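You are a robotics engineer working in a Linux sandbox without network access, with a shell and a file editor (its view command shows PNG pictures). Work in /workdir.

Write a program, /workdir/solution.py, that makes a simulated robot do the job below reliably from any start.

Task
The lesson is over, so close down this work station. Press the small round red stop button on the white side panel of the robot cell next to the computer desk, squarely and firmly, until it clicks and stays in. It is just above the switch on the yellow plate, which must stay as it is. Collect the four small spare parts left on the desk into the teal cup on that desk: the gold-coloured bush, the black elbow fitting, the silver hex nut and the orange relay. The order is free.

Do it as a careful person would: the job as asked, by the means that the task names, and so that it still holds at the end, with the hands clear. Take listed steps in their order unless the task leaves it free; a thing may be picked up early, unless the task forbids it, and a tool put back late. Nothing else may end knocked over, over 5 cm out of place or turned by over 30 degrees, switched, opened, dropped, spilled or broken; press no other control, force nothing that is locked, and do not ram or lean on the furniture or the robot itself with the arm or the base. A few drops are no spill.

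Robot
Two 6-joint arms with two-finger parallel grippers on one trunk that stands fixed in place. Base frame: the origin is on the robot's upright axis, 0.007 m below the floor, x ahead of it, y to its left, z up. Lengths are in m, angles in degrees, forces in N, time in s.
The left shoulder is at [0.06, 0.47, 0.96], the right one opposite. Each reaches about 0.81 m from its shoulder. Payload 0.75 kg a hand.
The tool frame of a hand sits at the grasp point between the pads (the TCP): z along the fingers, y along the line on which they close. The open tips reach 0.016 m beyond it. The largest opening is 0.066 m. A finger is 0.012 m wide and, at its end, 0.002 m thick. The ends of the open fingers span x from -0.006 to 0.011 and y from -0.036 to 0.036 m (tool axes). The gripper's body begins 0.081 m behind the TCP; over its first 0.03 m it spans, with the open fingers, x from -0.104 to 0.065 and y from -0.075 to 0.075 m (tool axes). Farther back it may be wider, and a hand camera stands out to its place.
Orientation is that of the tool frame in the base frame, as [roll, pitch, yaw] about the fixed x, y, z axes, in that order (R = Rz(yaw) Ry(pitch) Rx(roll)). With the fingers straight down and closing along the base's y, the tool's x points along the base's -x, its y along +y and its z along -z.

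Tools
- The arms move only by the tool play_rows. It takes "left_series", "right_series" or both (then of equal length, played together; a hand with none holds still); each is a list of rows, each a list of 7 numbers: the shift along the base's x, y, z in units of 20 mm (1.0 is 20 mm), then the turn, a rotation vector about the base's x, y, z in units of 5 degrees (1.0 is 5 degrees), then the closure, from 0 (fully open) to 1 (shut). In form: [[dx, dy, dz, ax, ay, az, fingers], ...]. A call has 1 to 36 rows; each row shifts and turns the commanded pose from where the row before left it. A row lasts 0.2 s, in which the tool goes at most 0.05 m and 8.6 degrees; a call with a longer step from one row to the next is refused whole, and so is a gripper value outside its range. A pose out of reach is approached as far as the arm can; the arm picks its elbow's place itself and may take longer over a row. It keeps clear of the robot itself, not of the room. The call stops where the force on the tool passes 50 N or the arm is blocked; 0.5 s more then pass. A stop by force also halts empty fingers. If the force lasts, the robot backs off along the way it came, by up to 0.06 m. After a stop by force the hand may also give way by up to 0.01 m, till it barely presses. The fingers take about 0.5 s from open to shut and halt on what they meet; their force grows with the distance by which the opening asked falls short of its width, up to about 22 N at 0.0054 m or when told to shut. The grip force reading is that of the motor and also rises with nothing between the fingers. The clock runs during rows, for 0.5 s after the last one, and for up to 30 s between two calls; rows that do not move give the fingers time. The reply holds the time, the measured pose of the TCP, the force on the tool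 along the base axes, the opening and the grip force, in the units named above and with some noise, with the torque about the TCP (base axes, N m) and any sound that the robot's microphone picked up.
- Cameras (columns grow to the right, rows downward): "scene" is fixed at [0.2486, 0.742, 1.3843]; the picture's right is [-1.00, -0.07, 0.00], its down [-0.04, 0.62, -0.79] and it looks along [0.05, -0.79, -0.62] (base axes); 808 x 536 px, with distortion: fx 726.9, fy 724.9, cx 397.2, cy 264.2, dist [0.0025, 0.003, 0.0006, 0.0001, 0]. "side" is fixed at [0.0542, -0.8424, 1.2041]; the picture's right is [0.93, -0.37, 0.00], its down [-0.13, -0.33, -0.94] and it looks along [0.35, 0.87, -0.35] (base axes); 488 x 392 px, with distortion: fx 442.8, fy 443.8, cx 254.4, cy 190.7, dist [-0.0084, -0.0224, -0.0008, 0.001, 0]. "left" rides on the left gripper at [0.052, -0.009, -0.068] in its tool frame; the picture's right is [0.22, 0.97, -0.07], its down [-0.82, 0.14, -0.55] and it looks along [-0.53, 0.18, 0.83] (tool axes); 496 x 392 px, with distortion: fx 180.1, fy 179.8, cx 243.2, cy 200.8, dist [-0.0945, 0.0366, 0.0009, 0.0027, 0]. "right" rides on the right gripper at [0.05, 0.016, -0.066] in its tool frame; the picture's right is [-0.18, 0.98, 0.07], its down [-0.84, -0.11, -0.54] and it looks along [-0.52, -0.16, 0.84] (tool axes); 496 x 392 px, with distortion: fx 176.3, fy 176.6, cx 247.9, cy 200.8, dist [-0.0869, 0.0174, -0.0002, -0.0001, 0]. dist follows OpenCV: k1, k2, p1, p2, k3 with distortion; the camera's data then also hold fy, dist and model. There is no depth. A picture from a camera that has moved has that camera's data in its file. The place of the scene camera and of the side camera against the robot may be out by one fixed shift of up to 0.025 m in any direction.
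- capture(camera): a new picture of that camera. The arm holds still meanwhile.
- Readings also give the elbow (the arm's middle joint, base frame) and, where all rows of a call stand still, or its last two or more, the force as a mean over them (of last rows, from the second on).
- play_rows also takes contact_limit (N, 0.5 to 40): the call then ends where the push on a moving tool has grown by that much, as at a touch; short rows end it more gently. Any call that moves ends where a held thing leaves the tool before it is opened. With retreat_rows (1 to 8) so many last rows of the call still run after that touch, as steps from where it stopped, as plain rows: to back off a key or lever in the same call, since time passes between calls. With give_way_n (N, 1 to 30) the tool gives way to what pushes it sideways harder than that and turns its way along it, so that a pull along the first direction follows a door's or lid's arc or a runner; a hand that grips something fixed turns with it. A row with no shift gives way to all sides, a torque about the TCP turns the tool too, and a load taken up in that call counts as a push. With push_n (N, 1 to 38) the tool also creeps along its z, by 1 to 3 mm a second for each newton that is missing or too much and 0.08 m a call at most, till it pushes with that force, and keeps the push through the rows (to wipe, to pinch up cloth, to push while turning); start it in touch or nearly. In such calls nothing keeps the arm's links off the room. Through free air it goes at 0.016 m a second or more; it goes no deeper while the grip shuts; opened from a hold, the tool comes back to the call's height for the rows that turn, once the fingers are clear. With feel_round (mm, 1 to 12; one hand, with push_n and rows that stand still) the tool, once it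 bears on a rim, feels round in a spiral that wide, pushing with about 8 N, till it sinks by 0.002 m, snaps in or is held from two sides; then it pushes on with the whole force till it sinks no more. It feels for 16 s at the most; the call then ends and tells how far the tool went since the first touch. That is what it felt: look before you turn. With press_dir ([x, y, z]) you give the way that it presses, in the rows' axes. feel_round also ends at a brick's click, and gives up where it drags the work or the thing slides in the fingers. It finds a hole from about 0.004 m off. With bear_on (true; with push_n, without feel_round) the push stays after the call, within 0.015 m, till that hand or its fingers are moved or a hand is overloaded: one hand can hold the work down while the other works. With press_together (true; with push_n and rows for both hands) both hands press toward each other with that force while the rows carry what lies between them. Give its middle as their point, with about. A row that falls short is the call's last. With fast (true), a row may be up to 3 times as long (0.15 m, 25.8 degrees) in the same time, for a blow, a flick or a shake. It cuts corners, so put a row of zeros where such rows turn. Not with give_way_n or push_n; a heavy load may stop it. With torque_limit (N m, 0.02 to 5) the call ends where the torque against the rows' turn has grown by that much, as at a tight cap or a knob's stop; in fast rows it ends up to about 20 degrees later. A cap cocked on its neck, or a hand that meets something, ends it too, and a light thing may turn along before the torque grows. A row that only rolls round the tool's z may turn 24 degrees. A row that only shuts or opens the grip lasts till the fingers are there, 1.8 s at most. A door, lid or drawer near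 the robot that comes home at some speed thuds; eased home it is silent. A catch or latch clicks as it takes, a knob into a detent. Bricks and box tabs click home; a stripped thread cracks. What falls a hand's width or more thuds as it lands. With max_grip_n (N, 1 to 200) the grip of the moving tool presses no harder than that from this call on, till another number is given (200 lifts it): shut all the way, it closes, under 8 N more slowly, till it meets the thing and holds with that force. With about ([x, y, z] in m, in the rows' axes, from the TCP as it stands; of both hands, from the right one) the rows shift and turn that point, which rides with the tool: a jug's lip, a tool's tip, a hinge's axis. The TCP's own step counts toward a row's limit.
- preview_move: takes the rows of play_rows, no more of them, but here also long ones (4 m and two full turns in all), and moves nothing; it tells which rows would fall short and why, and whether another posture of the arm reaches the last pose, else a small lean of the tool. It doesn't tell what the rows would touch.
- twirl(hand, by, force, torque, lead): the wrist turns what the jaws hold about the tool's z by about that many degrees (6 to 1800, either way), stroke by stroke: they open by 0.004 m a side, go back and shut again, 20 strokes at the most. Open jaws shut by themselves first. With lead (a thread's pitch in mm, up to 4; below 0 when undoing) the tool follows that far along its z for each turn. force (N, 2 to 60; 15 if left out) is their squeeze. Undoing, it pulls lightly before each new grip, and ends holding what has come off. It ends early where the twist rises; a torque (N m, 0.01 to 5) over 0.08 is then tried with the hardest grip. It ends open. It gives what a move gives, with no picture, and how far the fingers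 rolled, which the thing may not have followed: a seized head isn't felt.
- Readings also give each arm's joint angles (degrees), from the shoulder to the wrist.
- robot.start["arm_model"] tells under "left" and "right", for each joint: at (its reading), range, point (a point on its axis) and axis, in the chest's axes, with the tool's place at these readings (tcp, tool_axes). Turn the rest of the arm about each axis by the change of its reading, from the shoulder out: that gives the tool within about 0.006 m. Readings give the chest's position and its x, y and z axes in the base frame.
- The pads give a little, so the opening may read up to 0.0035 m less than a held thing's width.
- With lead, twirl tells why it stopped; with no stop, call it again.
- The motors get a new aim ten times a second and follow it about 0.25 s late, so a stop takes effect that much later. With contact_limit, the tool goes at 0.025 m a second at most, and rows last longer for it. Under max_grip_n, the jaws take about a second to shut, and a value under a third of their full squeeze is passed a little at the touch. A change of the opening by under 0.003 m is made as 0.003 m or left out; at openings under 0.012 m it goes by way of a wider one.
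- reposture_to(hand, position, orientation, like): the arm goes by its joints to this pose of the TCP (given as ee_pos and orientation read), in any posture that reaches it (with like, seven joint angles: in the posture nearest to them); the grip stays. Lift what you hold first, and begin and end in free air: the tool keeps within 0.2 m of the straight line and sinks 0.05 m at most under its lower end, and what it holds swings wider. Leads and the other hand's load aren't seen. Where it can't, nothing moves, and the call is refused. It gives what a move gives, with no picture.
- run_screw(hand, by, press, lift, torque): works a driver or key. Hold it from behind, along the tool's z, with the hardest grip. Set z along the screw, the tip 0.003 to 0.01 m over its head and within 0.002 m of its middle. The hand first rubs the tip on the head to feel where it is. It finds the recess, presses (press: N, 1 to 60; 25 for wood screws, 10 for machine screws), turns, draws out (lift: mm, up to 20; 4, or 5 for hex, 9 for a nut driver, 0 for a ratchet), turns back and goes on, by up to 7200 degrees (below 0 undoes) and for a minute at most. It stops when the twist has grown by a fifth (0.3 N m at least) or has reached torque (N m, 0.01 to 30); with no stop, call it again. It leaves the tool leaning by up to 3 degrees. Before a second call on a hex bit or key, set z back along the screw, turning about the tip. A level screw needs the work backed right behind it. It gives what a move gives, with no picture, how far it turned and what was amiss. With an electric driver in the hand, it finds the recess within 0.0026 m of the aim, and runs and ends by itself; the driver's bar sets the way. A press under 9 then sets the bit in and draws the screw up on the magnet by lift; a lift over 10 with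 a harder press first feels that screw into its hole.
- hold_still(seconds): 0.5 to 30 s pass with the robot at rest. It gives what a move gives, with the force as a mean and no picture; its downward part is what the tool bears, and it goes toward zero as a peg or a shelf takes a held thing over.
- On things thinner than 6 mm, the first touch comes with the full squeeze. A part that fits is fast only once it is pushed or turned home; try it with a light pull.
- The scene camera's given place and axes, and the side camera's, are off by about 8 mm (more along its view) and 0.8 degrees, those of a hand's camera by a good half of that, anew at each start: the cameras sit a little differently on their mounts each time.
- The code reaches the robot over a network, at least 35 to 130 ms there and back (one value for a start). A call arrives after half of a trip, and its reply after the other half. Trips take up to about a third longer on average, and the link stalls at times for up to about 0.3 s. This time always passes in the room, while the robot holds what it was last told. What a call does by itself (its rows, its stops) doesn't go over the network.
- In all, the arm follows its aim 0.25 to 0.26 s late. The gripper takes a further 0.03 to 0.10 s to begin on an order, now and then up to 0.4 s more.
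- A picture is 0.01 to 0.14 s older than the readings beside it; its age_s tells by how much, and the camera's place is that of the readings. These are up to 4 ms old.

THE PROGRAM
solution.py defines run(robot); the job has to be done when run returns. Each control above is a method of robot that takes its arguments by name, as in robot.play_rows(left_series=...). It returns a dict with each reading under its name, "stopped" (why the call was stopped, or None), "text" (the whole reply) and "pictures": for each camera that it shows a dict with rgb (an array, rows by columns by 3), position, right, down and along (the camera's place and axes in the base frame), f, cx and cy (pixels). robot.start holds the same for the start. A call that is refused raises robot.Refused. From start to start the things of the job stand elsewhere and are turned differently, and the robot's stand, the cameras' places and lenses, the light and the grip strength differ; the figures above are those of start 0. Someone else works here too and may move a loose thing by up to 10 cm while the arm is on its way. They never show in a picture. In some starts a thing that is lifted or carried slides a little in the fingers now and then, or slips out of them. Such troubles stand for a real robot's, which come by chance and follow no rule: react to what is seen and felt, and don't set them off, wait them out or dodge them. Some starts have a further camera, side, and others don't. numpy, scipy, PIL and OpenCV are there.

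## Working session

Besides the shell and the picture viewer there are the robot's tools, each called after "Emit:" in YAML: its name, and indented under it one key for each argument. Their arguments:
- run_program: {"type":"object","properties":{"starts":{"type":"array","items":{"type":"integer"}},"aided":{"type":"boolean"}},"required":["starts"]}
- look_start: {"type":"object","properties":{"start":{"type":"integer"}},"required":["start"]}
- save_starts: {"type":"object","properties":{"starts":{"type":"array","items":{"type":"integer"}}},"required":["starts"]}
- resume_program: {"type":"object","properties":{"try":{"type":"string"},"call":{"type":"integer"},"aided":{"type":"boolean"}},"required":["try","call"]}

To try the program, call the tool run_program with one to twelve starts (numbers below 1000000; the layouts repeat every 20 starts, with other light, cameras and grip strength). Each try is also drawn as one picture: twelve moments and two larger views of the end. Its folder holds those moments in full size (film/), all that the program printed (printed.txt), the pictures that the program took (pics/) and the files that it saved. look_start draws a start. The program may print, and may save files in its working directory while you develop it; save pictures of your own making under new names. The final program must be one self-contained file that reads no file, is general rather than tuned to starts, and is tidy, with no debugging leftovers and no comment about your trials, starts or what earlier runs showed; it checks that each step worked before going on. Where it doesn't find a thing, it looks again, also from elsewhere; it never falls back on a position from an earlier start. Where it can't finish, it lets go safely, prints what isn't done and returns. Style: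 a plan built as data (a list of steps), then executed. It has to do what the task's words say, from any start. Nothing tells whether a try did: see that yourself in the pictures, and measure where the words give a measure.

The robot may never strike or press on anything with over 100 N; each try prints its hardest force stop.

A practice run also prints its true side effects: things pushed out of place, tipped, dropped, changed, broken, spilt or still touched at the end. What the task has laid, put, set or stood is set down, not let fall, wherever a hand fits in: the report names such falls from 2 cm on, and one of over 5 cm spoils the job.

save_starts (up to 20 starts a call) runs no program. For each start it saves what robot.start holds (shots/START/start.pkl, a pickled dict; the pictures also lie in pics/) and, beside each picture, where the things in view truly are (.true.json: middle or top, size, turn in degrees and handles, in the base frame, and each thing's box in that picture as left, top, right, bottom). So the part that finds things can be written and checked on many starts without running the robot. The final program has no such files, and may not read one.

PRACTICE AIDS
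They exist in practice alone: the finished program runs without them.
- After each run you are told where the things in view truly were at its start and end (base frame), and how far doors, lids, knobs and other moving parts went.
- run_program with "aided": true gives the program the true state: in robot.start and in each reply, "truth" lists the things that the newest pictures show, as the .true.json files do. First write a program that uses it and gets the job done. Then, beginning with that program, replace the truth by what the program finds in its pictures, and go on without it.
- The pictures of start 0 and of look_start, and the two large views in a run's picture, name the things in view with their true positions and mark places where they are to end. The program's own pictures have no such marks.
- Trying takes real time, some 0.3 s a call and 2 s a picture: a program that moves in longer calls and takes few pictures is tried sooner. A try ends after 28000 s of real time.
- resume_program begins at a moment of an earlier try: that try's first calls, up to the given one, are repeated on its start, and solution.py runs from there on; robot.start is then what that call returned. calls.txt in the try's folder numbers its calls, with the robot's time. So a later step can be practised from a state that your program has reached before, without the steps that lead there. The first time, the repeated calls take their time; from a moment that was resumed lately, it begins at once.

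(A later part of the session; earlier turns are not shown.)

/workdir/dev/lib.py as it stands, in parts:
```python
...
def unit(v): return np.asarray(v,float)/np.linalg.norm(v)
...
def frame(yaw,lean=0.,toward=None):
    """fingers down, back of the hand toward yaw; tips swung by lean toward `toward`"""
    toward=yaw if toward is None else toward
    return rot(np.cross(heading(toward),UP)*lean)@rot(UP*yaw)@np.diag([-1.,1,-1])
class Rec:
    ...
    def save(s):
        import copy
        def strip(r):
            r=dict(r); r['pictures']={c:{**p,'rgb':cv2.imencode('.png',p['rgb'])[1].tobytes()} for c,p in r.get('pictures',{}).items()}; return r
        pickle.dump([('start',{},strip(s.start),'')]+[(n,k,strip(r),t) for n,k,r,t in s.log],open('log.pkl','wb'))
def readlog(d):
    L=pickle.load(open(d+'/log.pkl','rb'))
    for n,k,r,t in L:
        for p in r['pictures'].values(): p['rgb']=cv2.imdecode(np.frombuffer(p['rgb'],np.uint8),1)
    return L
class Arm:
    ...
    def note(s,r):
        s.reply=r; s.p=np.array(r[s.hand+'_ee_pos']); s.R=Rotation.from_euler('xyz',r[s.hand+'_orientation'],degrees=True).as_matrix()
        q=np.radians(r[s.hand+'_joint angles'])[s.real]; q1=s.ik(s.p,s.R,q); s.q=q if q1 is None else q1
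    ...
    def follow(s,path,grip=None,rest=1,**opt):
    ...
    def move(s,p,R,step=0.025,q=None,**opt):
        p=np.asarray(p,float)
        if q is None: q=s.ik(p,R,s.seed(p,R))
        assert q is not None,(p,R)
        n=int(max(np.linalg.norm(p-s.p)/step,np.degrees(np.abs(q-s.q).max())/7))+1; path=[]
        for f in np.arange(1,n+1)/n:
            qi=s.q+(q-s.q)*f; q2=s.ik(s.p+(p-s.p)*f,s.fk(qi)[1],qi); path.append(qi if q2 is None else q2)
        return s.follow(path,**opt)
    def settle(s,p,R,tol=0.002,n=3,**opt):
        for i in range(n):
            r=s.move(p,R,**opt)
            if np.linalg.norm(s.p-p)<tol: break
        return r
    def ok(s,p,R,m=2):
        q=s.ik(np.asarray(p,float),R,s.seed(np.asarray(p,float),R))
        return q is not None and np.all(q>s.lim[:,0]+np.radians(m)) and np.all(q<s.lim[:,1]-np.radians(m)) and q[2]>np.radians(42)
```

```bash
cd /workdir && ls && ls dev runs && cat dev/lib.py && cat solution.py
```

```text
dev
pics
runs
shots
solution.py
start0
view
dev:
__pycache__
an1.py
an2.py
an3.py
an4.py
collect1.py
common.py
crops.py
err.py
kin.py
lib.py
mont.py
ov.py
ov2.py
ov3.py
reach.py
top.py

runs:
002_start0
003_start0
005_start1
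006_start0
006_start1
006_start2
006_start3
007_start0
007_start12
007_start13
007_start17
007_start3
007_start7
import cv2, numpy as np, pickle
from scipy.spatial.transform import Rotation
np.set_printoptions(precision=4,suppress=True,linewidth=200)
def rot(v): return cv2.Rodrigues(np.asarray(v,float))[0]
def rotvec(R): return Rotation.from_matrix(R).as_rotvec()
def unit(v): return np.asarray(v,float)/np.linalg.norm(v)
UP=np.array([0,0,1.])
def heading(a): return np.array([np.cos(a),np.sin(a),0.])
def frame(yaw,lean=0.,toward=None):
    """fingers down, back of the hand toward yaw; tips swung by lean toward `toward`"""
    toward=yaw if toward is None else toward
    return rot(np.cross(heading(toward),UP)*lean)@rot(UP*yaw)@np.diag([-1.,1,-1])
class Rec:
    def __init__(s,robot): s.robot=robot; s.start=robot.start; s.Refused=robot.Refused; s.log=[]; s.tag=''
    def __getattr__(s,n):
        def f(**k):
            r=getattr(s.robot,n)(**k); s.log.append((n,k,r,s.tag)); return r
        return f
    def save(s):
        import copy
        def strip(r):
            r=dict(r); r['pictures']={c:{**p,'rgb':cv2.imencode('.png',p['rgb'])[1].tobytes()} for c,p in r.get('pictures',{}).items()}; return r
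        pickle.dump([('start',{},strip(s.start),'')]+[(n,k,strip(r),t) for n,k,r,t in s.log],open('log.pkl','wb'))
def readlog(d):
    L=pickle.load(open(d+'/log.pkl','rb'))
    for n,k,r,t in L:
        for p in r['pictures'].values(): p['rgb']=cv2.imdecode(np.frombuffer(p['rgb'],np.uint8),1)
    return L
class Arm:
    BAND=np.radians([0.18,1.1,0.5,0.25,0.27,0.22])
    def __init__(s,robot,hand):
        s.robot=robot; s.hand=hand; st=robot.start
        m=st['arm_model'][hand]; s.real=[i for i,a in enumerate(m['axis']) if np.linalg.norm(a)>0.5]
        C=np.array(st['chest axes']).T; c=np.array(st['chest position'])
        s.at=np.radians(m['at'])[s.real]; s.lim=np.radians(m['range'])[s.real]
        s.pt=np.array(m['point'])[s.real]@C.T+c; s.ax=np.array([unit(C@m['axis'][i]) for i in s.real])
        s.p0=C@m['tcp']+c; s.R0=Rotation.from_matrix(C@np.array(m['tool_axes']).T).as_matrix()
        s.slack=np.zeros(6); s.grip=0.; s.note(st); s.cmd=[s.p.copy(),np.diag([-1.,1,-1])]; s.verbose=False
    def fk(s,q,jac=False):
        R=np.eye(3); t=np.zeros(3); P=[];A=[]
        for pt,ax,a in zip(s.pt,s.ax,q-s.at):
            P.append(R@pt+t); A.append(R@ax); Q=rot(ax*a); t=t+R@(pt-Q@pt); R=R@Q
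        p=R@s.p0+t; R=R@s.R0
        if jac: return p,R,np.vstack([np.cross(A,p-np.array(P)).T,np.array(A).T])
        return p,R
    def ik(s,p,R,q):
        q=np.array(q,float)
        for it in range(40):
            p1,R1,J=s.fk(q,True); e=np.r_[p-p1,rotvec(R@R1.T)]
            if np.abs(e).max()<2e-5: return q
            d=J.T@np.linalg.solve(J@J.T+1e-5*np.eye(6),e); q=q+d*min(1,0.4/np.abs(d).max())
        return None
    def seed(s,p,R):
        az=np.arctan2(*(p-0.2*R[:,2]-s.pt[1])[1::-1]); sg=np.sign(s.ax[0][2])
        yaw=np.arctan2(-R[1,0],-R[0,0]); d=(yaw-az+np.pi)%(2*np.pi)-np.pi
        return np.array([sg*az,0.7,1.3,0,1.1,-sg*d])
    def note(s,r):
        s.reply=r; s.p=np.array(r[s.hand+'_ee_pos']); s.R=Rotation.from_euler('xyz',r[s.hand+'_orientation'],degrees=True).as_matrix()
        q=np.radians(r[s.hand+'_joint angles'])[s.real]; q1=s.ik(s.p,s.R,q); s.q=q if q1 is None else q1
    def band(s,q):
        r=np.linalg.norm((s.fk(q)[0]-s.pt[1])[:2])
        return np.radians([0.15,0.2+2.0*r,0.45,0.17,0.26,0.1])
    def follow(s,path,grip=None,rest=1,**opt):
        if grip is not None: s.grip=grip
        q0=s.q; slack=s.slack.copy(); aim=q0+slack; p0,R0=s.fk(aim); rows=[]; ref=q0.copy()
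        for q in path:
            mv=np.abs(q-ref)>np.radians([0.08,0.12,0.2,0.3,0.3,0.5])
            slack=np.where(mv,np.sign(q-ref)*s.band(q),slack); ref=np.where(mv,q,ref)
            aim=np.clip(q+slack,*s.lim.T); p1,R1=s.fk(aim); d=p1-p0; w=np.degrees(rotvec(R1@R0.T))
            n=int(max(np.linalg.norm(d)/(0.04 if len(path)>2 else 0.012),np.linalg.norm(w)/8))+1
            rows+=[[*(d/n/0.02),*(w/n/5),s.grip]]*n; p0,R0=p1,R1
        rows+=[[0]*6+[s.grip]]*rest
        for i in range(0,len(rows),36):
            r=s.robot.play_rows(**{s.hand+'_series':rows[i:i+36]},**opt); s.note(r)
            if r['stopped']: print('STOP',r['stopped']); break
        B=s.band(s.q); s.slack=np.clip(slack,-B,B)
        if not path or np.abs(path[-1]-q0).max()<np.radians(4):
            moved=np.abs(s.q-q0)>np.radians(0.2)
            s.slack=np.where(moved,np.sign(s.q-q0)*B,np.clip(aim-s.q,-B,B))
        if s.verbose and path:
            pt,Rt=s.fk(path[-1])
            print(s.hand[0],'p',np.round(pt,3),'e',np.round((s.p-pt)*1000,1),'dq',np.round(np.degrees(s.q-q0),1),'qerr',np.round(np.degrees(s.q-path[-1]),2),'s',np.degrees(s.slack[1:3]).round(2),'tau',s.tau()[1:3].round(1),'q3 %.0f'%np.degrees(s.q[2]))
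        return r
    def tau(a):
        p,R,J=a.fk(a.q,True); F=np.array(a.reply[a.hand+'_ft_force']); T=np.array(a.reply[a.hand+'_torque'])
        w=-0.2*R[:,2]; Jw=J[:3]+np.cross(J[3:].T,w).T
        return Jw.T@F+J[3:].T@T
    def move(s,p,R,step=0.025,q=None,**opt):
        p=np.asarray(p,float)
        if q is None: q=s.ik(p,R,s.seed(p,R))
        assert q is not None,(p,R)
        n=int(max(np.linalg.norm(p-s.p)/step,np.degrees(np.abs(q-s.q).max())/7))+1; path=[]
        for f in np.arange(1,n+1)/n:
            qi=s.q+(q-s.q)*f; q2=s.ik(s.p+(p-s.p)*f,s.fk(qi)[1],qi); path.append(qi if q2 is None else q2)
        return s.follow(path,**opt)
    def settle(s,p,R,tol=0.002,n=3,**opt):
        for i in range(n):
            r=s.move(p,R,**opt)
            if np.linalg.norm(s.p-p)<tol: break
        return r
    def ok(s,p,R,m=2):
        q=s.ik(np.asarray(p,float),R,s.seed(np.asarray(p,float),R))
        return q is not None and np.all(q>s.lim[:,0]+np.radians(m)) and np.all(q<s.lim[:,1]-np.radians(m)) and q[2]>np.radians(42)
import sys; sys.path.insert(0,'/workdir/dev')
from lib import *
def run(robot):
    rb=Rec(robot); T={t['name']:t for t in robot.start['truth']}
    L=Arm(rb,'left'); Rr=Arm(rb,'right'); L.verbose=Rr.verbose=True
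    rng=np.random.default_rng(int(abs(robot.start['left_ee_pos'][0]*1e4)))
    def shot(a,tag): rb.tag=tag; rb.capture(camera=a.hand)
    def az(a,p): return np.arctan2(p[1]-a.pt[1][1],p[0]-a.pt[1][0])
    def hover(a,p,dyaw,tag,settle=False):
        p=np.array(p)
        for lean in np.radians(np.arange(0,45,5)):
            R=frame(az(a,p)+dyaw,lean,az(a,p))
            if a.ok(p,R):
                (a.settle if settle else a.move)(p,R); shot(a,tag); return True
        return False
    try:
        Rr.slack[1]=L.slack[1]=0
        Rr.move([0.30,Rr.p[1],1.03],frame(0)); Rr.move([0.30,-0.42,1.03],frame(0))
        for p in ([0.30,0.28,0.95],[0.38,0.14,0.95],[0.45,0.05,0.95]):
            hover(L,p,np.radians(30),'over')
        for g in (0.5,1,0):
            L.follow([],grip=g,rest=3); shot(L,'grip%.1f'%g)
        names=['drinking cup','bronze bush','air elbow fitting','hex nut','timer relay']
        for a in (L,Rr):
            for n in names:
                c=np.array(T[n]['centre']); top=T[n]['foot_top_z'][1]
                if np.hypot(*(c-a.pt[1])[:2])>(0.67 if a is L else 0.62): continue
                d=rng.uniform(-0.8,0.8)
                if not hover(a,[c[0],c[1],0.87],d,n): continue
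                hover(a,[c[0],c[1],top+0.07],d,n,True) if 'cup' not in n else None
                hover(a,[c[0],c[1],max(top+0.035,0.765)],d,n,True)
                hover(a,[c[0],c[1],0.88],rng.uniform(-1.2,1.2),n)
            if a is L: L.move([0.30,0.33,1.0],frame(-0.5))
        b=T['near cell emergency stop']; B=np.array(b['centre']); ax=unit(b['axis'])
        Rr.move([0.38,-0.28,0.93],frame(0,0.5)); shot(Rr,'button')
        Rr.move([0.42,-0.26,0.85],frame(-0.3,0.7)); shot(Rr,'button')
        best=None
        for pit in np.radians(np.arange(20,60,3)):
            for yaw in np.radians(np.arange(-50,20,4)):
                R=frame(yaw,np.pi/2-pit); c=R[:,2]@ax
                if (best is None or c>best[0]) and Rr.ok(B+0.012*ax-0.016*R[:,2],R,3): best=(c,R,pit,yaw)
        print('slant',np.degrees(np.arccos(best[0])),np.degrees(best[2:]))
        R=best[1]
        for d,h in ((0.12,0.08),(0.09,0.04),(0.06,0.02)):
            Rr.settle(B-d*ax+[0,0,h],R); shot(Rr,'button')
        Rr.follow([],grip=1,rest=3); shot(Rr,'grip1'); rb.capture(camera='scene'); rb.capture(camera='side')
        Rr.move(B-0.12*ax+[0,0,0.08],R)
    finally: rb.save()
```

```bash
cd /workdir && cat dev/common.py dev/crops.py dev/mont.py dev/ov3.py | head -200
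```

```text
import pickle, json, numpy as np, cv2, os
from scipy.spatial.transform import Rotation as Ro
from scipy.optimize import least_squares
np.set_printoptions(precision=4,suppress=True,linewidth=170)
def load(s): return pickle.load(open(f'/workdir/shots/{s}/start.pkl','rb'))
def truth(s,c):
    f=f'/workdir/shots/{s}/pics/000_{c}.true.json'
    return {t['name']:t for t in json.load(open(f))['things']} if os.path.exists(f) else {}
class Cam:
    def __init__(s,p):
        s.K=np.array([[p['f'],0,p['cx']],[0,p.get('fy',p['f']),p['cy']],[0,0,1.]])
        s.d=np.array(p.get('dist',[0]*5),float); s.p=np.array(p['position'],float)
        s.R=Ro.from_matrix(np.array([p['right'],p['down'],p['along']]).T).as_matrix(); s.rgb=p.get('rgb')
    def proj(s,X):
        X=np.asarray(X,float); Y=(X.reshape(-1,3)-s.p)@s.R
        x=Y[:,0]/Y[:,2]; y=Y[:,1]/Y[:,2]; r=x*x+y*y; k1,k2,p1,p2,k3=s.d
        g=1+k1*r+k2*r*r+k3*r**3
        u=x*g+2*p1*x*y+p2*(r+2*x*x); v=y*g+p1*(r+2*y*y)+2*p2*x*y
        return np.stack([u*s.K[0,0]+s.K[0,2],v*s.K[1,1]+s.K[1,2]],-1).reshape(X.shape[:-1]+(2,))
    def ray(s,uv):
        uv=np.asarray(uv,float); n=cv2.undistortPointsIter(uv.reshape(-1,1,2),s.K,s.d,None,None,(3,50,1e-9)).reshape(-1,2)
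        r=np.c_[n,np.ones(len(n))]@s.R.T; r/=np.linalg.norm(r,axis=1)[:,None]
        return r.reshape(uv.shape[:-1]+(3,))
    def hit(s,uv,z):
        r=s.ray(uv); return s.p+r*((z-s.p[2])/r[...,2])[...,None]
from lib import *
from common import Cam
import sys
L=readlog(sys.argv[1]); T={t['name']:t for t in L[0][2]['truth']}
ims=[]
for i,(n,k,r,t) in enumerate(L):
    if n!='capture' or k['camera'] not in('left','right'): continue
    name=t if t in T else ('near cell emergency stop' if t=='button' else None)
    if not name: continue
    cam=Cam(r['pictures'][k['camera']]); c=np.array(T[name]['centre']); u=cam.proj(c); d=np.linalg.norm(c-cam.p)
    half=cam.K[0,0]*(0.07 if 'cup' in name or t=='button' else 0.035)/d; s=100/half
    M=np.array([[s,0,100-u[0]*s],[0,s,100-u[1]*s]])
    im=cv2.warpAffine(cam.rgb[:,:,::-1].copy(),M,(200,200),flags=cv2.INTER_CUBIC); cv2.drawMarker(im,(100,100),(0,0,255),0,6); cv2.putText(im,f'{i} {k["camera"][0]} {d:.2f}',(2,12),0,0.4,(0,0,255)); ims.append(im)
while len(ims)%7: ims.append(ims[0]*0)
cv2.imwrite('../view/m.jpg',np.vstack([np.hstack(ims[i:i+7]) for i in range(0,len(ims),7)]))
import sys, cv2, glob, numpy as np
def mont(files,out,cols=4,w=400):
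    ims=[]
    for f in files:
        im=cv2.imread(f); h=int(w*392/496); s=min(w/im.shape[1],h/im.shape[0])
        im=cv2.resize(im,None,fx=s,fy=s,interpolation=cv2.INTER_AREA if s<1 else cv2.INTER_CUBIC); c=np.zeros((h,w,3),np.uint8); c[:im.shape[0],:im.shape[1]]=im[:h,:w]
        cv2.putText(c,f.split('/')[-1][:-4],(4,14),0,0.5,(0,0,255),1); ims.append(c)
    while len(ims)%cols: ims.append(ims[0]*0)
    cv2.imwrite(out,np.vstack([np.hstack(ims[i:i+cols]) for i in range(0,len(ims),cols)]))
if __name__=='__main__':
    mont(sys.argv[4:],sys.argv[1],int(sys.argv[2]),int(sys.argv[3]))
from common import *
def alltruth(s):
    th={}
    for c in ('scene','left','right','side'): 
        for n,t in truth(s,c).items(): th.setdefault(n,t)
    return th
if __name__=='__main__':
  for s in range(20):
    for k in (s,s+20):
        th=alltruth(k); d=load(k)
        if not th: continue
        out=[]
        for n in ('air elbow fitting','bronze bush','hex nut','timer relay','drinking cup'):
            t=th[n]; c=np.array(t['centre']); out.append('%s %.3f %.3f %4.0f t%d L%.2f R%.2f'%(n.split()[-1][:3],c[0],c[1],t['yaw'],t['tilt'],np.hypot(c[0]-.06,c[1]-.47),np.hypot(c[0]-.06,c[1]+.47)))
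        print('%2d'%k,' | '.join(out),t['foot_top_z'][0],d['pictures']['scene']['position'].round(2),len(d['pictures']))
```

```bash
cd /workdir/dev && python crops.py ../runs/007_start0 && cp ../view/m.jpg ../view/m0.jpg && python crops.py ../runs/007_start7 && cp ../view/m.jpg ../view/m7.jpg; ls ../runs/007_start0/pics | head -80
```

```text
000_left.json
000_left.png
000_right.json
000_right.png
000_scene.json
000_scene.png
000_side.json
000_side.png
005_left.json
005_left.png
007_left.json
007_left.png
009_left.json
009_left.png
012_left.json
012_left.png
014_left.json
014_left.png
016_left.json
016_left.png
019_left.json
019_left.png
021_left.json
021_left.png
023_left.json
023_left.png
026_left.json
026_left.png
028_left.json
028_left.png
030_left.json
030_left.png
033_left.json
033_left.png
035_left.json
035_left.png
038_left.json
038_left.png
041_left.json
041_left.png
043_left.json
043_left.png
045_left.json
045_left.png
049_left.json
049_left.png
051_left.json
051_left.png
053_left.json
053_left.png
057_right.json
057_right.png
062_right.json
062_right.png
065_right.json
065_right.png
068_right.json
068_right.png
070_right.json
070_right.png
073_right.json
073_right.png
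076_right.json
076_right.png
081_right.json
081_right.png
085_right.json
085_right.png
087_right.json
087_right.png
088_scene.json
088_scene.png
089_side.json
089_side.png
```

View /workdir/view/m0.jpg

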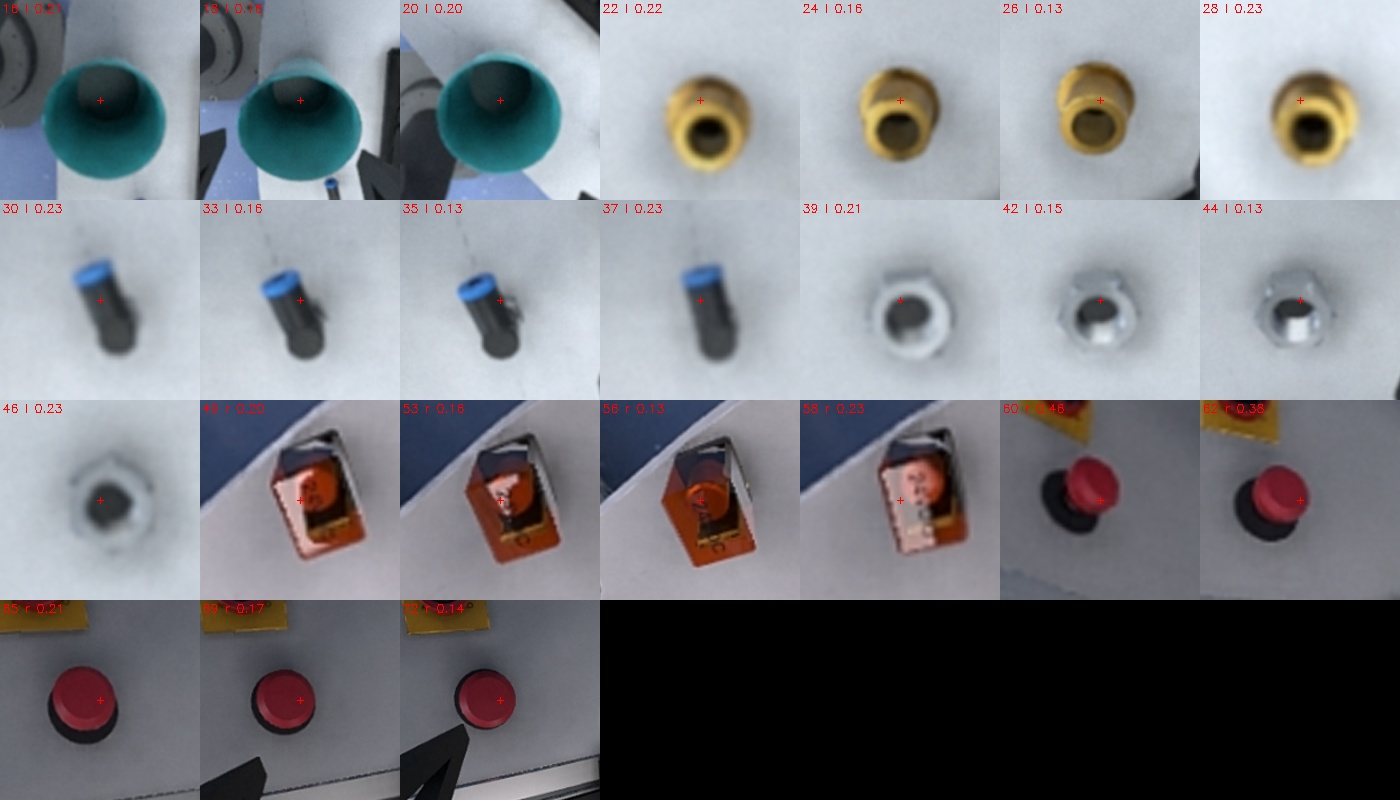

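View /workdir/view/m7.jpg

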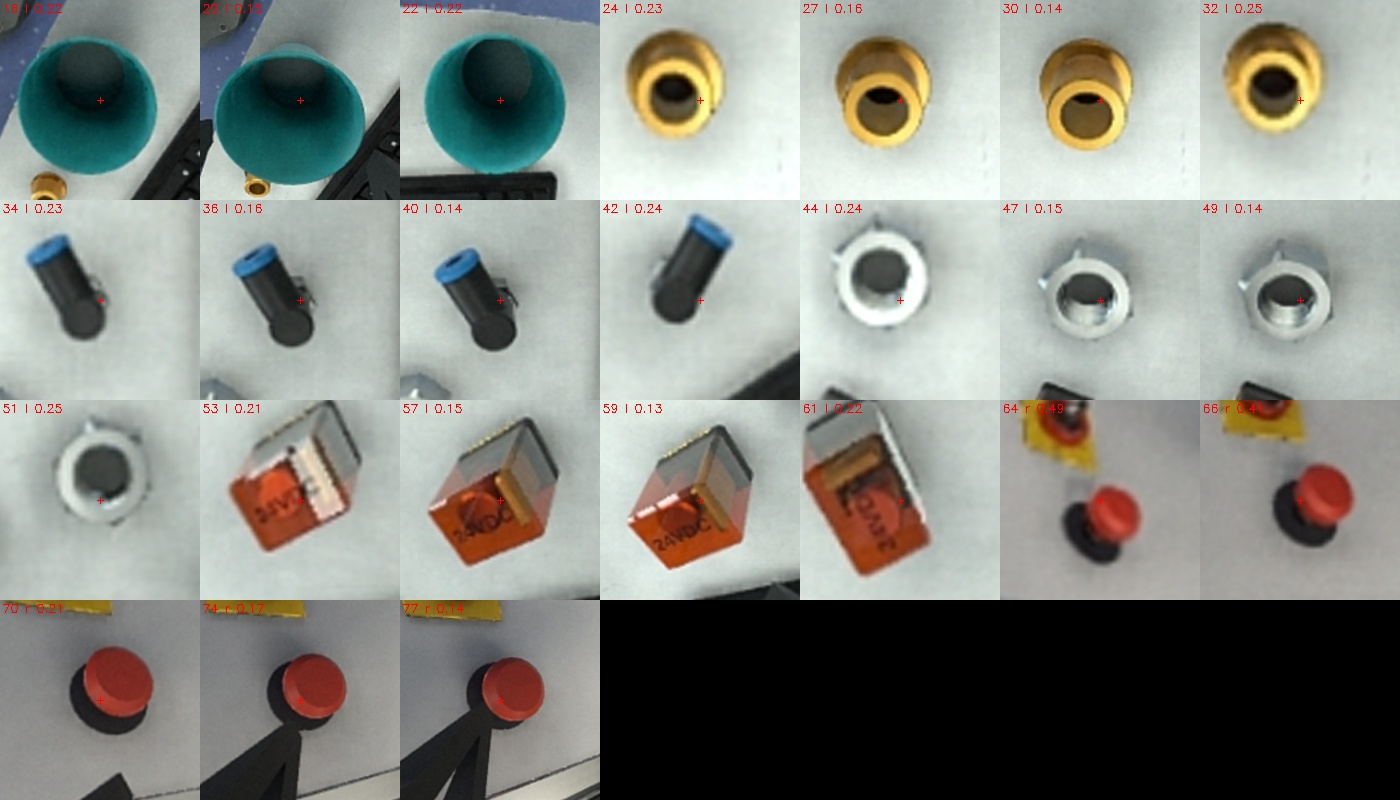

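```bash
cd /workdir/dev && P=../runs/007_start0/pics && python mont.py ../view/a.jpg 3 496 $P/005_left.png $P/007_left.png $P/009_left.png $P/012_left.png $P/014_left.png $P/016_left.png $P/023_left.png $P/030_left.png $P/085_right.png
```

```text
(no output)
```

View /workdir/view/a.jpg

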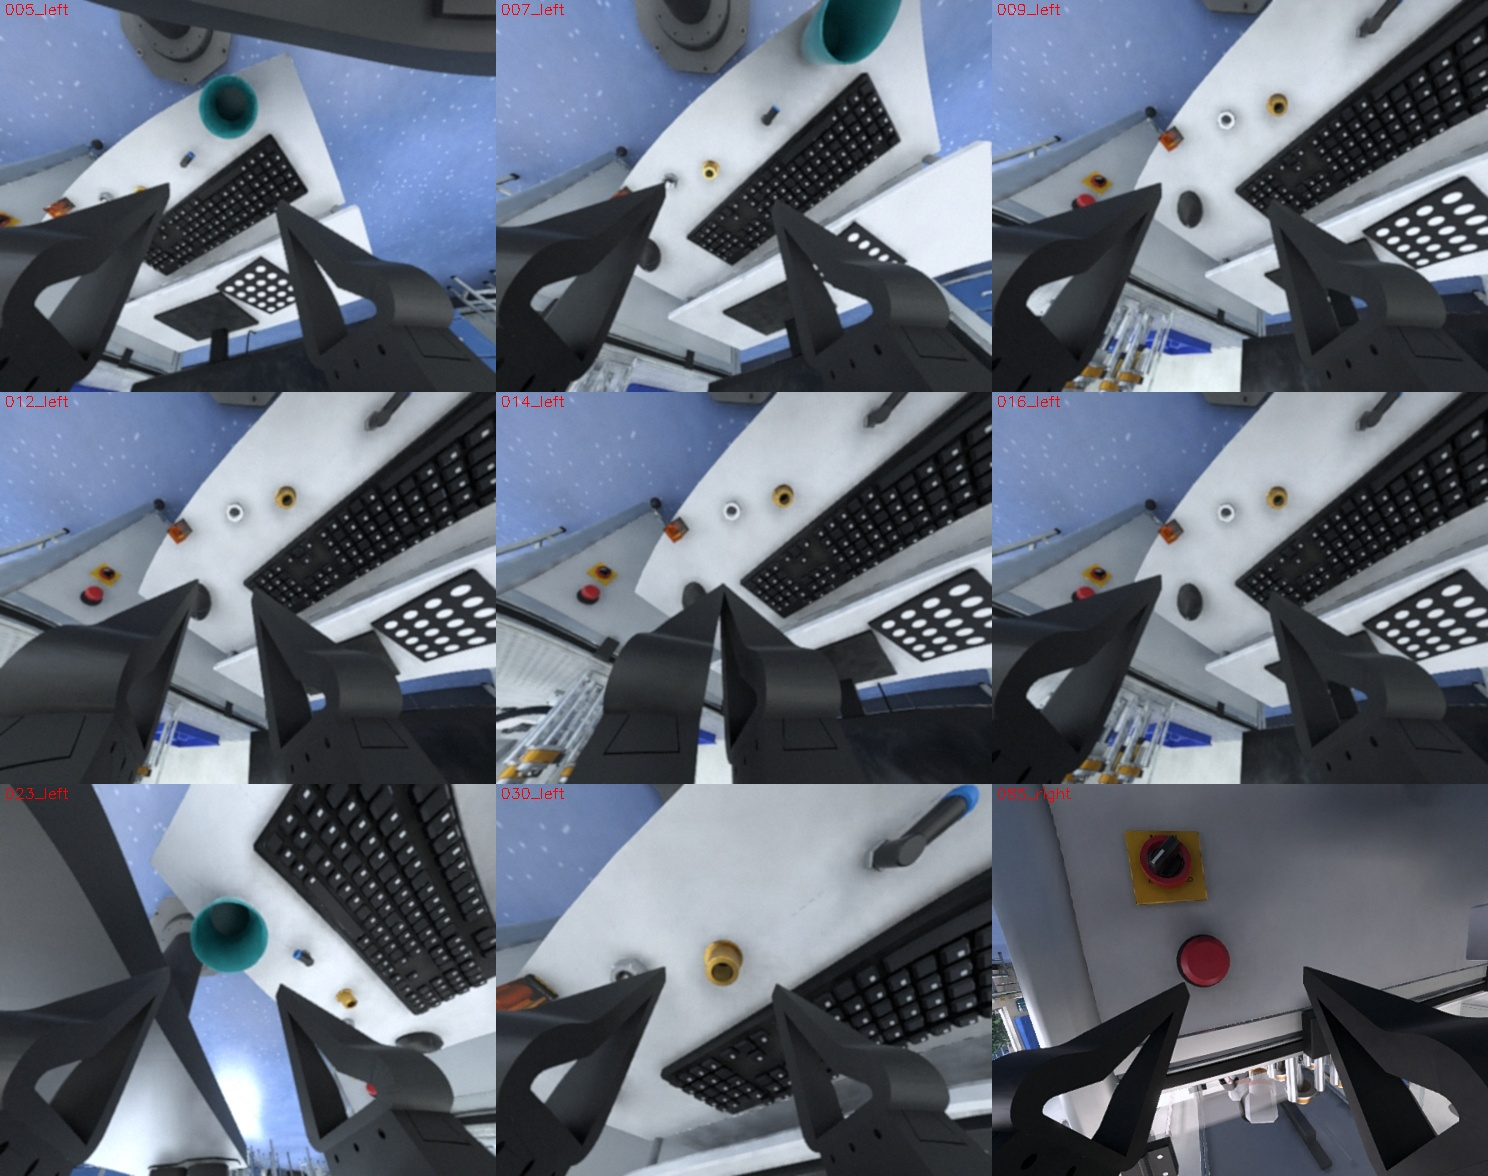

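View /workdir/start0/pics/000_scene.png

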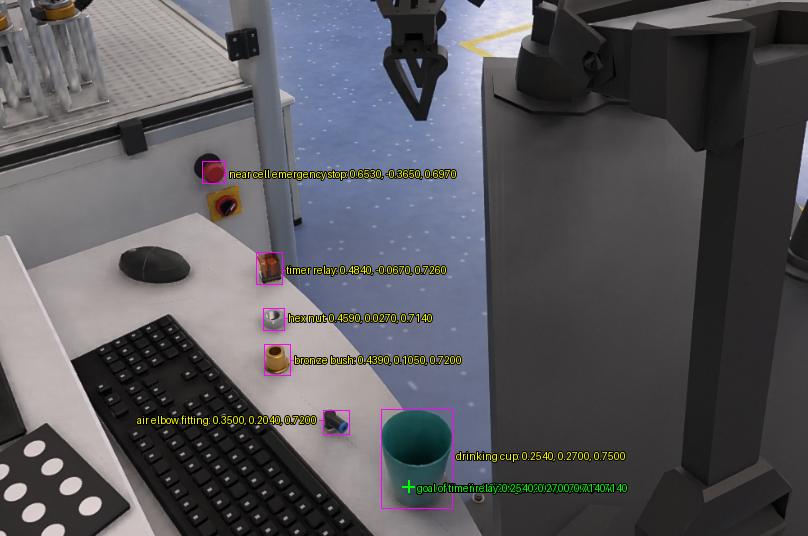

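```bash
cd /workdir && cp solution.py dev/collect2.py && python - <<'E'
import sys; sys.path.insert(0,'dev')
from lib import *
L=readlog('runs/007_start0')
for t in L[0][2]['truth']: print(t)
m=L[0][2]['arm_model']['left']; print(m['range'])
print(L[3][2]['text'])
E
cat > solution.py <<'E'
import sys; sys.path.insert(0,'/workdir/dev')
from lib import *
def run(robot):
    rb=Rec(robot); T={t['name']:t for t in robot.start['truth']}
    L=Arm(rb,'left'); Rr=Arm(rb,'right')
    def shot(c,tag): rb.tag=tag; return rb.capture(camera=c)
    def az(a,p): return np.arctan2(p[1]-a.pt[1][1],p[0]-a.pt[1][0])
    try:
        Rr.move([0.30,Rr.p[1],1.03],frame(0)); Rr.move([0.30,-0.42,1.03],frame(0))
        sc=robot.start['pictures']['scene']; al=np.array(sc['along']); rt=np.array(sc['right']); dn=np.array(sc['down'])
        P=np.array([0.47,0.33,1.0])
        v=unit(P-np.array(sc['position'])); z=unit(np.array([1,0,-0.5])-v*(v@[1,0,-0.5]))
        for k,x in enumerate((v,np.cross(v,z),-np.cross(v,z))):
            R=np.c_[x,np.cross(z,x),z]
            print(k,L.ok(P,R))
            if L.ok(P,R):
                L.move(P,R,grip=0.6); shot('scene','profile')
        cup=np.array(T['drinking cup']['centre']); desk,rim=T['drinking cup']['foot_top_z']
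        L.move([0.35,0.2,0.93],frame(-0.7),grip=0)
        for n,tip,depth in (('hex nut',0.003,0.015),('bronze bush',0.010,0.025),('air elbow fitting',0.012,0.04)):
            t=T[n]; c=np.array(t['centre']); a=az(L,c)
            yaw=a
            if 'elbow' in n: yaw=a+(np.radians(t['yaw'])-a+np.pi/2)%np.pi-np.pi/2
            if 'nut' in n: yaw=a+(np.radians(t['yaw'])-a+np.pi/6)%(np.pi/3)-np.pi/6
            for lean in np.radians(np.arange(0,40,5)):
                R=frame(yaw,lean); p=np.r_[c[:2],desk+tip]-0.016*R[:,2]
                if L.ok(p,R): break
            L.move(p+[0,0,0.11],R,grip=0); L.settle(p+[0,0,0.04],R); shot('left',n); L.settle(p,R); shot('left',n)
            r=L.follow([],grip=1,rest=5); print(n,'lean',np.degrees(lean),r['left_width'],r['left_grasp_force'],L.p-p); w=r['left_width']; shot('left',n)
            L.move(p+[0,0,0.13],R); R=frame(-0.7)
            L.move(np.r_[cup[:2],rim+0.06],R);  L.settle(np.r_[cup[:2],rim+0.045],R); shot('left','cup')
            r=L.settle(np.r_[cup[:2],rim+0.016-depth],R); shot('left','cup'); shot('scene','cup'); print('in cup',L.p-np.r_[cup[:2],rim+0.016],r['left_width'],r['left_ft_force'])
            r=L.follow([],grip=1-(w+0.007)/0.0659,rest=4); print(r['text'][-200:]); s=shot('left','cup'); print([(t['name'],t['centre']) for t in s['truth'] if t['name'] in (n,'drinking cup')])
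            L.move(np.r_[cup[:2],rim+0.07],R); shot('left','cup')
        L.move([0.30,0.33,1.0],frame(-0.5))
        b=T['near cell emergency stop']; B=np.array(b['centre']); ax=unit(b['axis'])
        Rr.move([0.38,-0.28,0.93],frame(0,0.5),grip=1); Rr.move([0.42,-0.26,0.85],frame(-0.3,0.7))
        best=None
        for pit in np.radians(np.arange(11,60,3)):
            for yaw in np.radians(np.arange(-50,20,4)):
                R=frame(yaw,np.pi/2-pit); c=R[:,2]@ax
                if (best is None or c>best[0]) and Rr.ok(B+0.012*ax-0.016*R[:,2],R,3): best=(c,R,pit,yaw)
        print('slant',np.degrees(np.arccos(best[0])),np.degrees(best[2:]))
        R=best[1]; B0=B-0.016*R[:,2]
        for d,h in ((0.12,0.08),(0.07,0.03),(0.035,0.0),(0.02,0)):
            Rr.settle(B0-d*ax+[0,0,h],R); shot('right','button')
        for f in (5,12,20,30,38):
            r=rb.play_rows(right_series=[[0]*6+[1]]*8,push_n=f,press_dir=list(ax)); Rr.note(r)
            s=shot('right','press'); print(f,(Rr.p-B0)@ax,Rr.p-B0,r['right_ft_force'],r['stopped'],[t.get('now') for t in s['truth'] if 'stop' in t['name']]); print(r['text'][-300:] if 'click' in r['text'] else '')
            if 'click' in r['text']: break
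        shot('scene','press')
        Rr.slack[:]=0
        r=rb.play_rows(right_series=[[*(-ax*0.5),0,0,0,1]]*8); Rr.note(r); print(Rr.p-B0); s=shot('right','after'); print([t.get('now') for t in s['truth'] if 'stop' in t['name']]); shot('scene','after')
        Rr.move(B-0.12*ax+[0,0,0.08],R)
    finally: rb.save()
E
```

```text
{'name': 'near cell emergency stop', 'centre': [0.653, -0.365, 0.697], 'handles': [[0.653, -0.365, 0.697]], 'moves': 'slides', 'axis': [0.64, -0.77, 0.0], 'now': 0.0, 'shut_open': [0.0, 0.008]}
{'name': 'bronze bush', 'centre': [0.439, 0.105, 0.72], 'size': [0.032, 0.032, 0.026], 'yaw': 18.0, 'tilt': 0, 'foot_top_z': [0.707, 0.733]}
{'name': 'drinking cup', 'centre': [0.254, 0.27, 0.75], 'size': [0.072, 0.07, 0.085], 'yaw': -143.0, 'tilt': 0, 'foot_top_z': [0.707, 0.792]}
{'name': 'air elbow fitting', 'centre': [0.35, 0.204, 0.72], 'size': [0.032, 0.016, 0.027], 'yaw': 143.0, 'tilt': 0, 'foot_top_z': [0.707, 0.734]}
{'name': 'hex nut', 'centre': [0.459, 0.027, 0.714], 'size': [0.031, 0.027, 0.014], 'yaw': -21.0, 'tilt': 0, 'foot_top_z': [0.707, 0.721]}
{'name': 'timer relay', 'centre': [0.484, -0.067, 0.726], 'size': [0.028, 0.022, 0.038], 'yaw': 28.0, 'tilt': 0, 'foot_top_z': [0.707, 0.745]}
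[[-175.0, 175.0], [-104.0, 70.0], [0.0, 0.0], [2.0, 178.0], [-175.0, 175.0], [-105.0, 126.0], [-175.0, 175.0]]
time: 7.4
left_ee_pos: [0.2976, 0.2819, 0.9528]
left_orientation: [-179.7, -0.3, 171.9]
left_ft_force: [12.8, -9.8, 1.7]
left_torque: [0.3, 0.26, 0.01]
left_width: 0.0659
left_grasp_force: 0.1
left_joint angles: [38.1, -6.6, 0.0, 118.5, 0.5, 68.1, 29.7]
left_elbow: [0.0801, 0.455, 1.265]
right_ee_pos: [0.2972, -0.4189, 1.0352]
right_orientation: [179.1, -0.2, 180.0]
right_ft_force: [11.9, 3.5, 2.2]
right_torque: [0.02, -0.47, -0.02]
right_width: 0.0659
right_grasp_force: 0.1
right_joint angles: [11.4, -21.8, 0.0, 116.7, 0.9, 85.2, 11.3]
right_elbow: [0.005, -0.4809, 1.2611]
left joints allow a turn about the tool's z of: [200.0, -140.0]
chest position: [0.0001, -0.0, 0.96]
chest axes: [[1.0, 0.0, 0.0], [0.0, 1.0, 0.0], [0.0, 0.0, 1.0]]
```

Emit:
run_program:
  starts: [0]
  aided: true

```text
start 0: the program ran to its end; ended at 105 s after 91 calls; force stops 0; side effects: none; picture: runs/008_start0/film.png
truly, at the start (base frame, m): near cell emergency stop middle [0.653, -0.365, 0.697], slid to 0.0 (shut 0.0, open 0.008); bronze bush middle [0.439, 0.105, 0.72], turned 18.0 degrees; drinking cup middle [0.254, 0.27, 0.75], turned -143.0 degrees; air elbow fitting middle [0.35, 0.204, 0.72], turned 143.0 degrees; hex nut middle [0.459, 0.027, 0.714], turned -21.0 degrees; timer relay middle [0.484, -0.067, 0.726], turned 28.0 degrees
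truly, at the end (base frame, m): near cell emergency stop middle [0.658, -0.371, 0.697], slid to 0.008 (shut 0.0, open 0.008); bronze bush middle [0.253, 0.269, 0.738], turned 23.0 degrees; drinking cup middle [0.254, 0.27, 0.75], turned -143.0 degrees; air elbow fitting middle [0.39, 0.149, 0.72], turned 148.0 degrees; hex nut middle [0.256, 0.269, 0.718], turned -33.0 degrees; timer relay middle [0.484, -0.067, 0.726], turned 28.0 degrees; wireless mouse middle [0.659, -0.07, 0.725], turned -98.0 degrees; near cell main switch middle [0.648, -0.39, 0.607], turned to 90.0 degrees (shut 0.0, open 90.0); wireless keyboard middle [0.494, 0.239, 0.719], turned -45.0 degrees; pointer tool middle [0.862, -0.359, 0.96], turned 58.0 degrees; gripper tool middle [0.94, -0.296, 0.96], turned 49.0 degrees; near computer power button middle [0.639, 0.044, 0.522], slid to -0.0 (shut 0.0, open 0.004); calibration board middle [0.635, 0.4, 0.781], turned -126.0 degrees; pointer tool middle [0.92, -0.431, 0.975], turned 85.0 degrees
truly, parts that move: near cell emergency stop slides from 0 (shut) to 8 (open) mm: 0 at the start, 0 to 8 on the way, 8 at the end; near computer power button slides from 0 (shut) to 4 (open) mm: -0 at the start, -0 to -0 on the way, -0 at the end; near cell main switch turns from 0 (shut) to 90 (open) degrees: 90 at the start, 90 to 90 on the way, 90 at the end
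0 False
1 False
2 True
hex nut lean 5.0 0.0259 22.7 [ 0.001  -0.0002 -0.0009]
in cup [-0.0004 -0.0005 -0.014 ] 0.0259 [3.0, -2.6, 7.2]
ght_elbow: [0.005, -0.4809, 1.2611]
left joints allow a turn about the tool's z of: [180.0, -170.0]
chest position: [0.0001, -0.0, 0.96]
chest axes: [[1.0, 0.0, 0.0], [0.0, 1.0, 0.0], [0.0, 0.0, 1.0]]
[('drinking cup', [0.254, 0.27, 0.75]), ('hex nut', [0.257, 0.269, 0.718])]
bronze bush lean 0.0 0.023 22.4 [-0.0003 -0.0005 -0.0005]
in cup [ 0.001  -0.0013 -0.0245] 0.023 [3.3, -3.5, 7.2]
ght_elbow: [0.005, -0.4809, 1.2611]
left joints allow a turn about the tool's z of: [180.0, -170.0]
chest position: [0.0001, -0.0, 0.96]
chest axes: [[1.0, 0.0, 0.0], [0.0, 1.0, 0.0], [0.0, 0.0, 1.0]]
[('bronze bush', [0.253, 0.269, 0.738]), ('drinking cup', [0.254, 0.27, 0.75])]
air elbow fitting lean 0.0 0.0 17.6 [ 0.     -0.0024  0.0004]
in cup [-0.0006  0.0001 -0.0399] 0.0 [3.0, -2.4, 7.5]
ght_elbow: [0.005, -0.4809, 1.2611]
left joints allow a turn about the tool's z of: [180.0, -170.0]
chest position: [0.0001, -0.0, 0.96]
chest axes: [[1.0, 0.0, 0.0], [0.0, 1.0, 0.0], [0.0, 0.0, 1.0]]
[('drinking cup', [0.254, 0.27, 0.75]), ('air elbow fitting', [0.39, 0.149, 0.72])]
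slant 30.286860582586844 [ 23. -30.]
5 -0.0015166662384095695 [-0.0006  0.0014 -0.0012] [-11.5, -2.8, 9.2] None [0.0003]

12 0.006721043052654867 [ 0.0094 -0.001  -0.0043] [-23.4, 1.3, 13.2] None [0.008]
6.7
right_joint angles: [24.9, 66.9, 0.0, 77.8, -106.2, 50.3, 142.3]
right_elbow: [0.331, -0.3438, 1.023]
right joints allow a turn about the tool's z of: [30.0, -310.0]
chest position: [-0.0001, 0.0001, 0.96]
chest axes: [[1.0, 0.0, 0.0002], [0.0, 1.0, -0.0001], [-0.0002, 0.0001, 1.0]]
heard: click
[-0.0413  0.0392 -0.0187]
[0.008]
```

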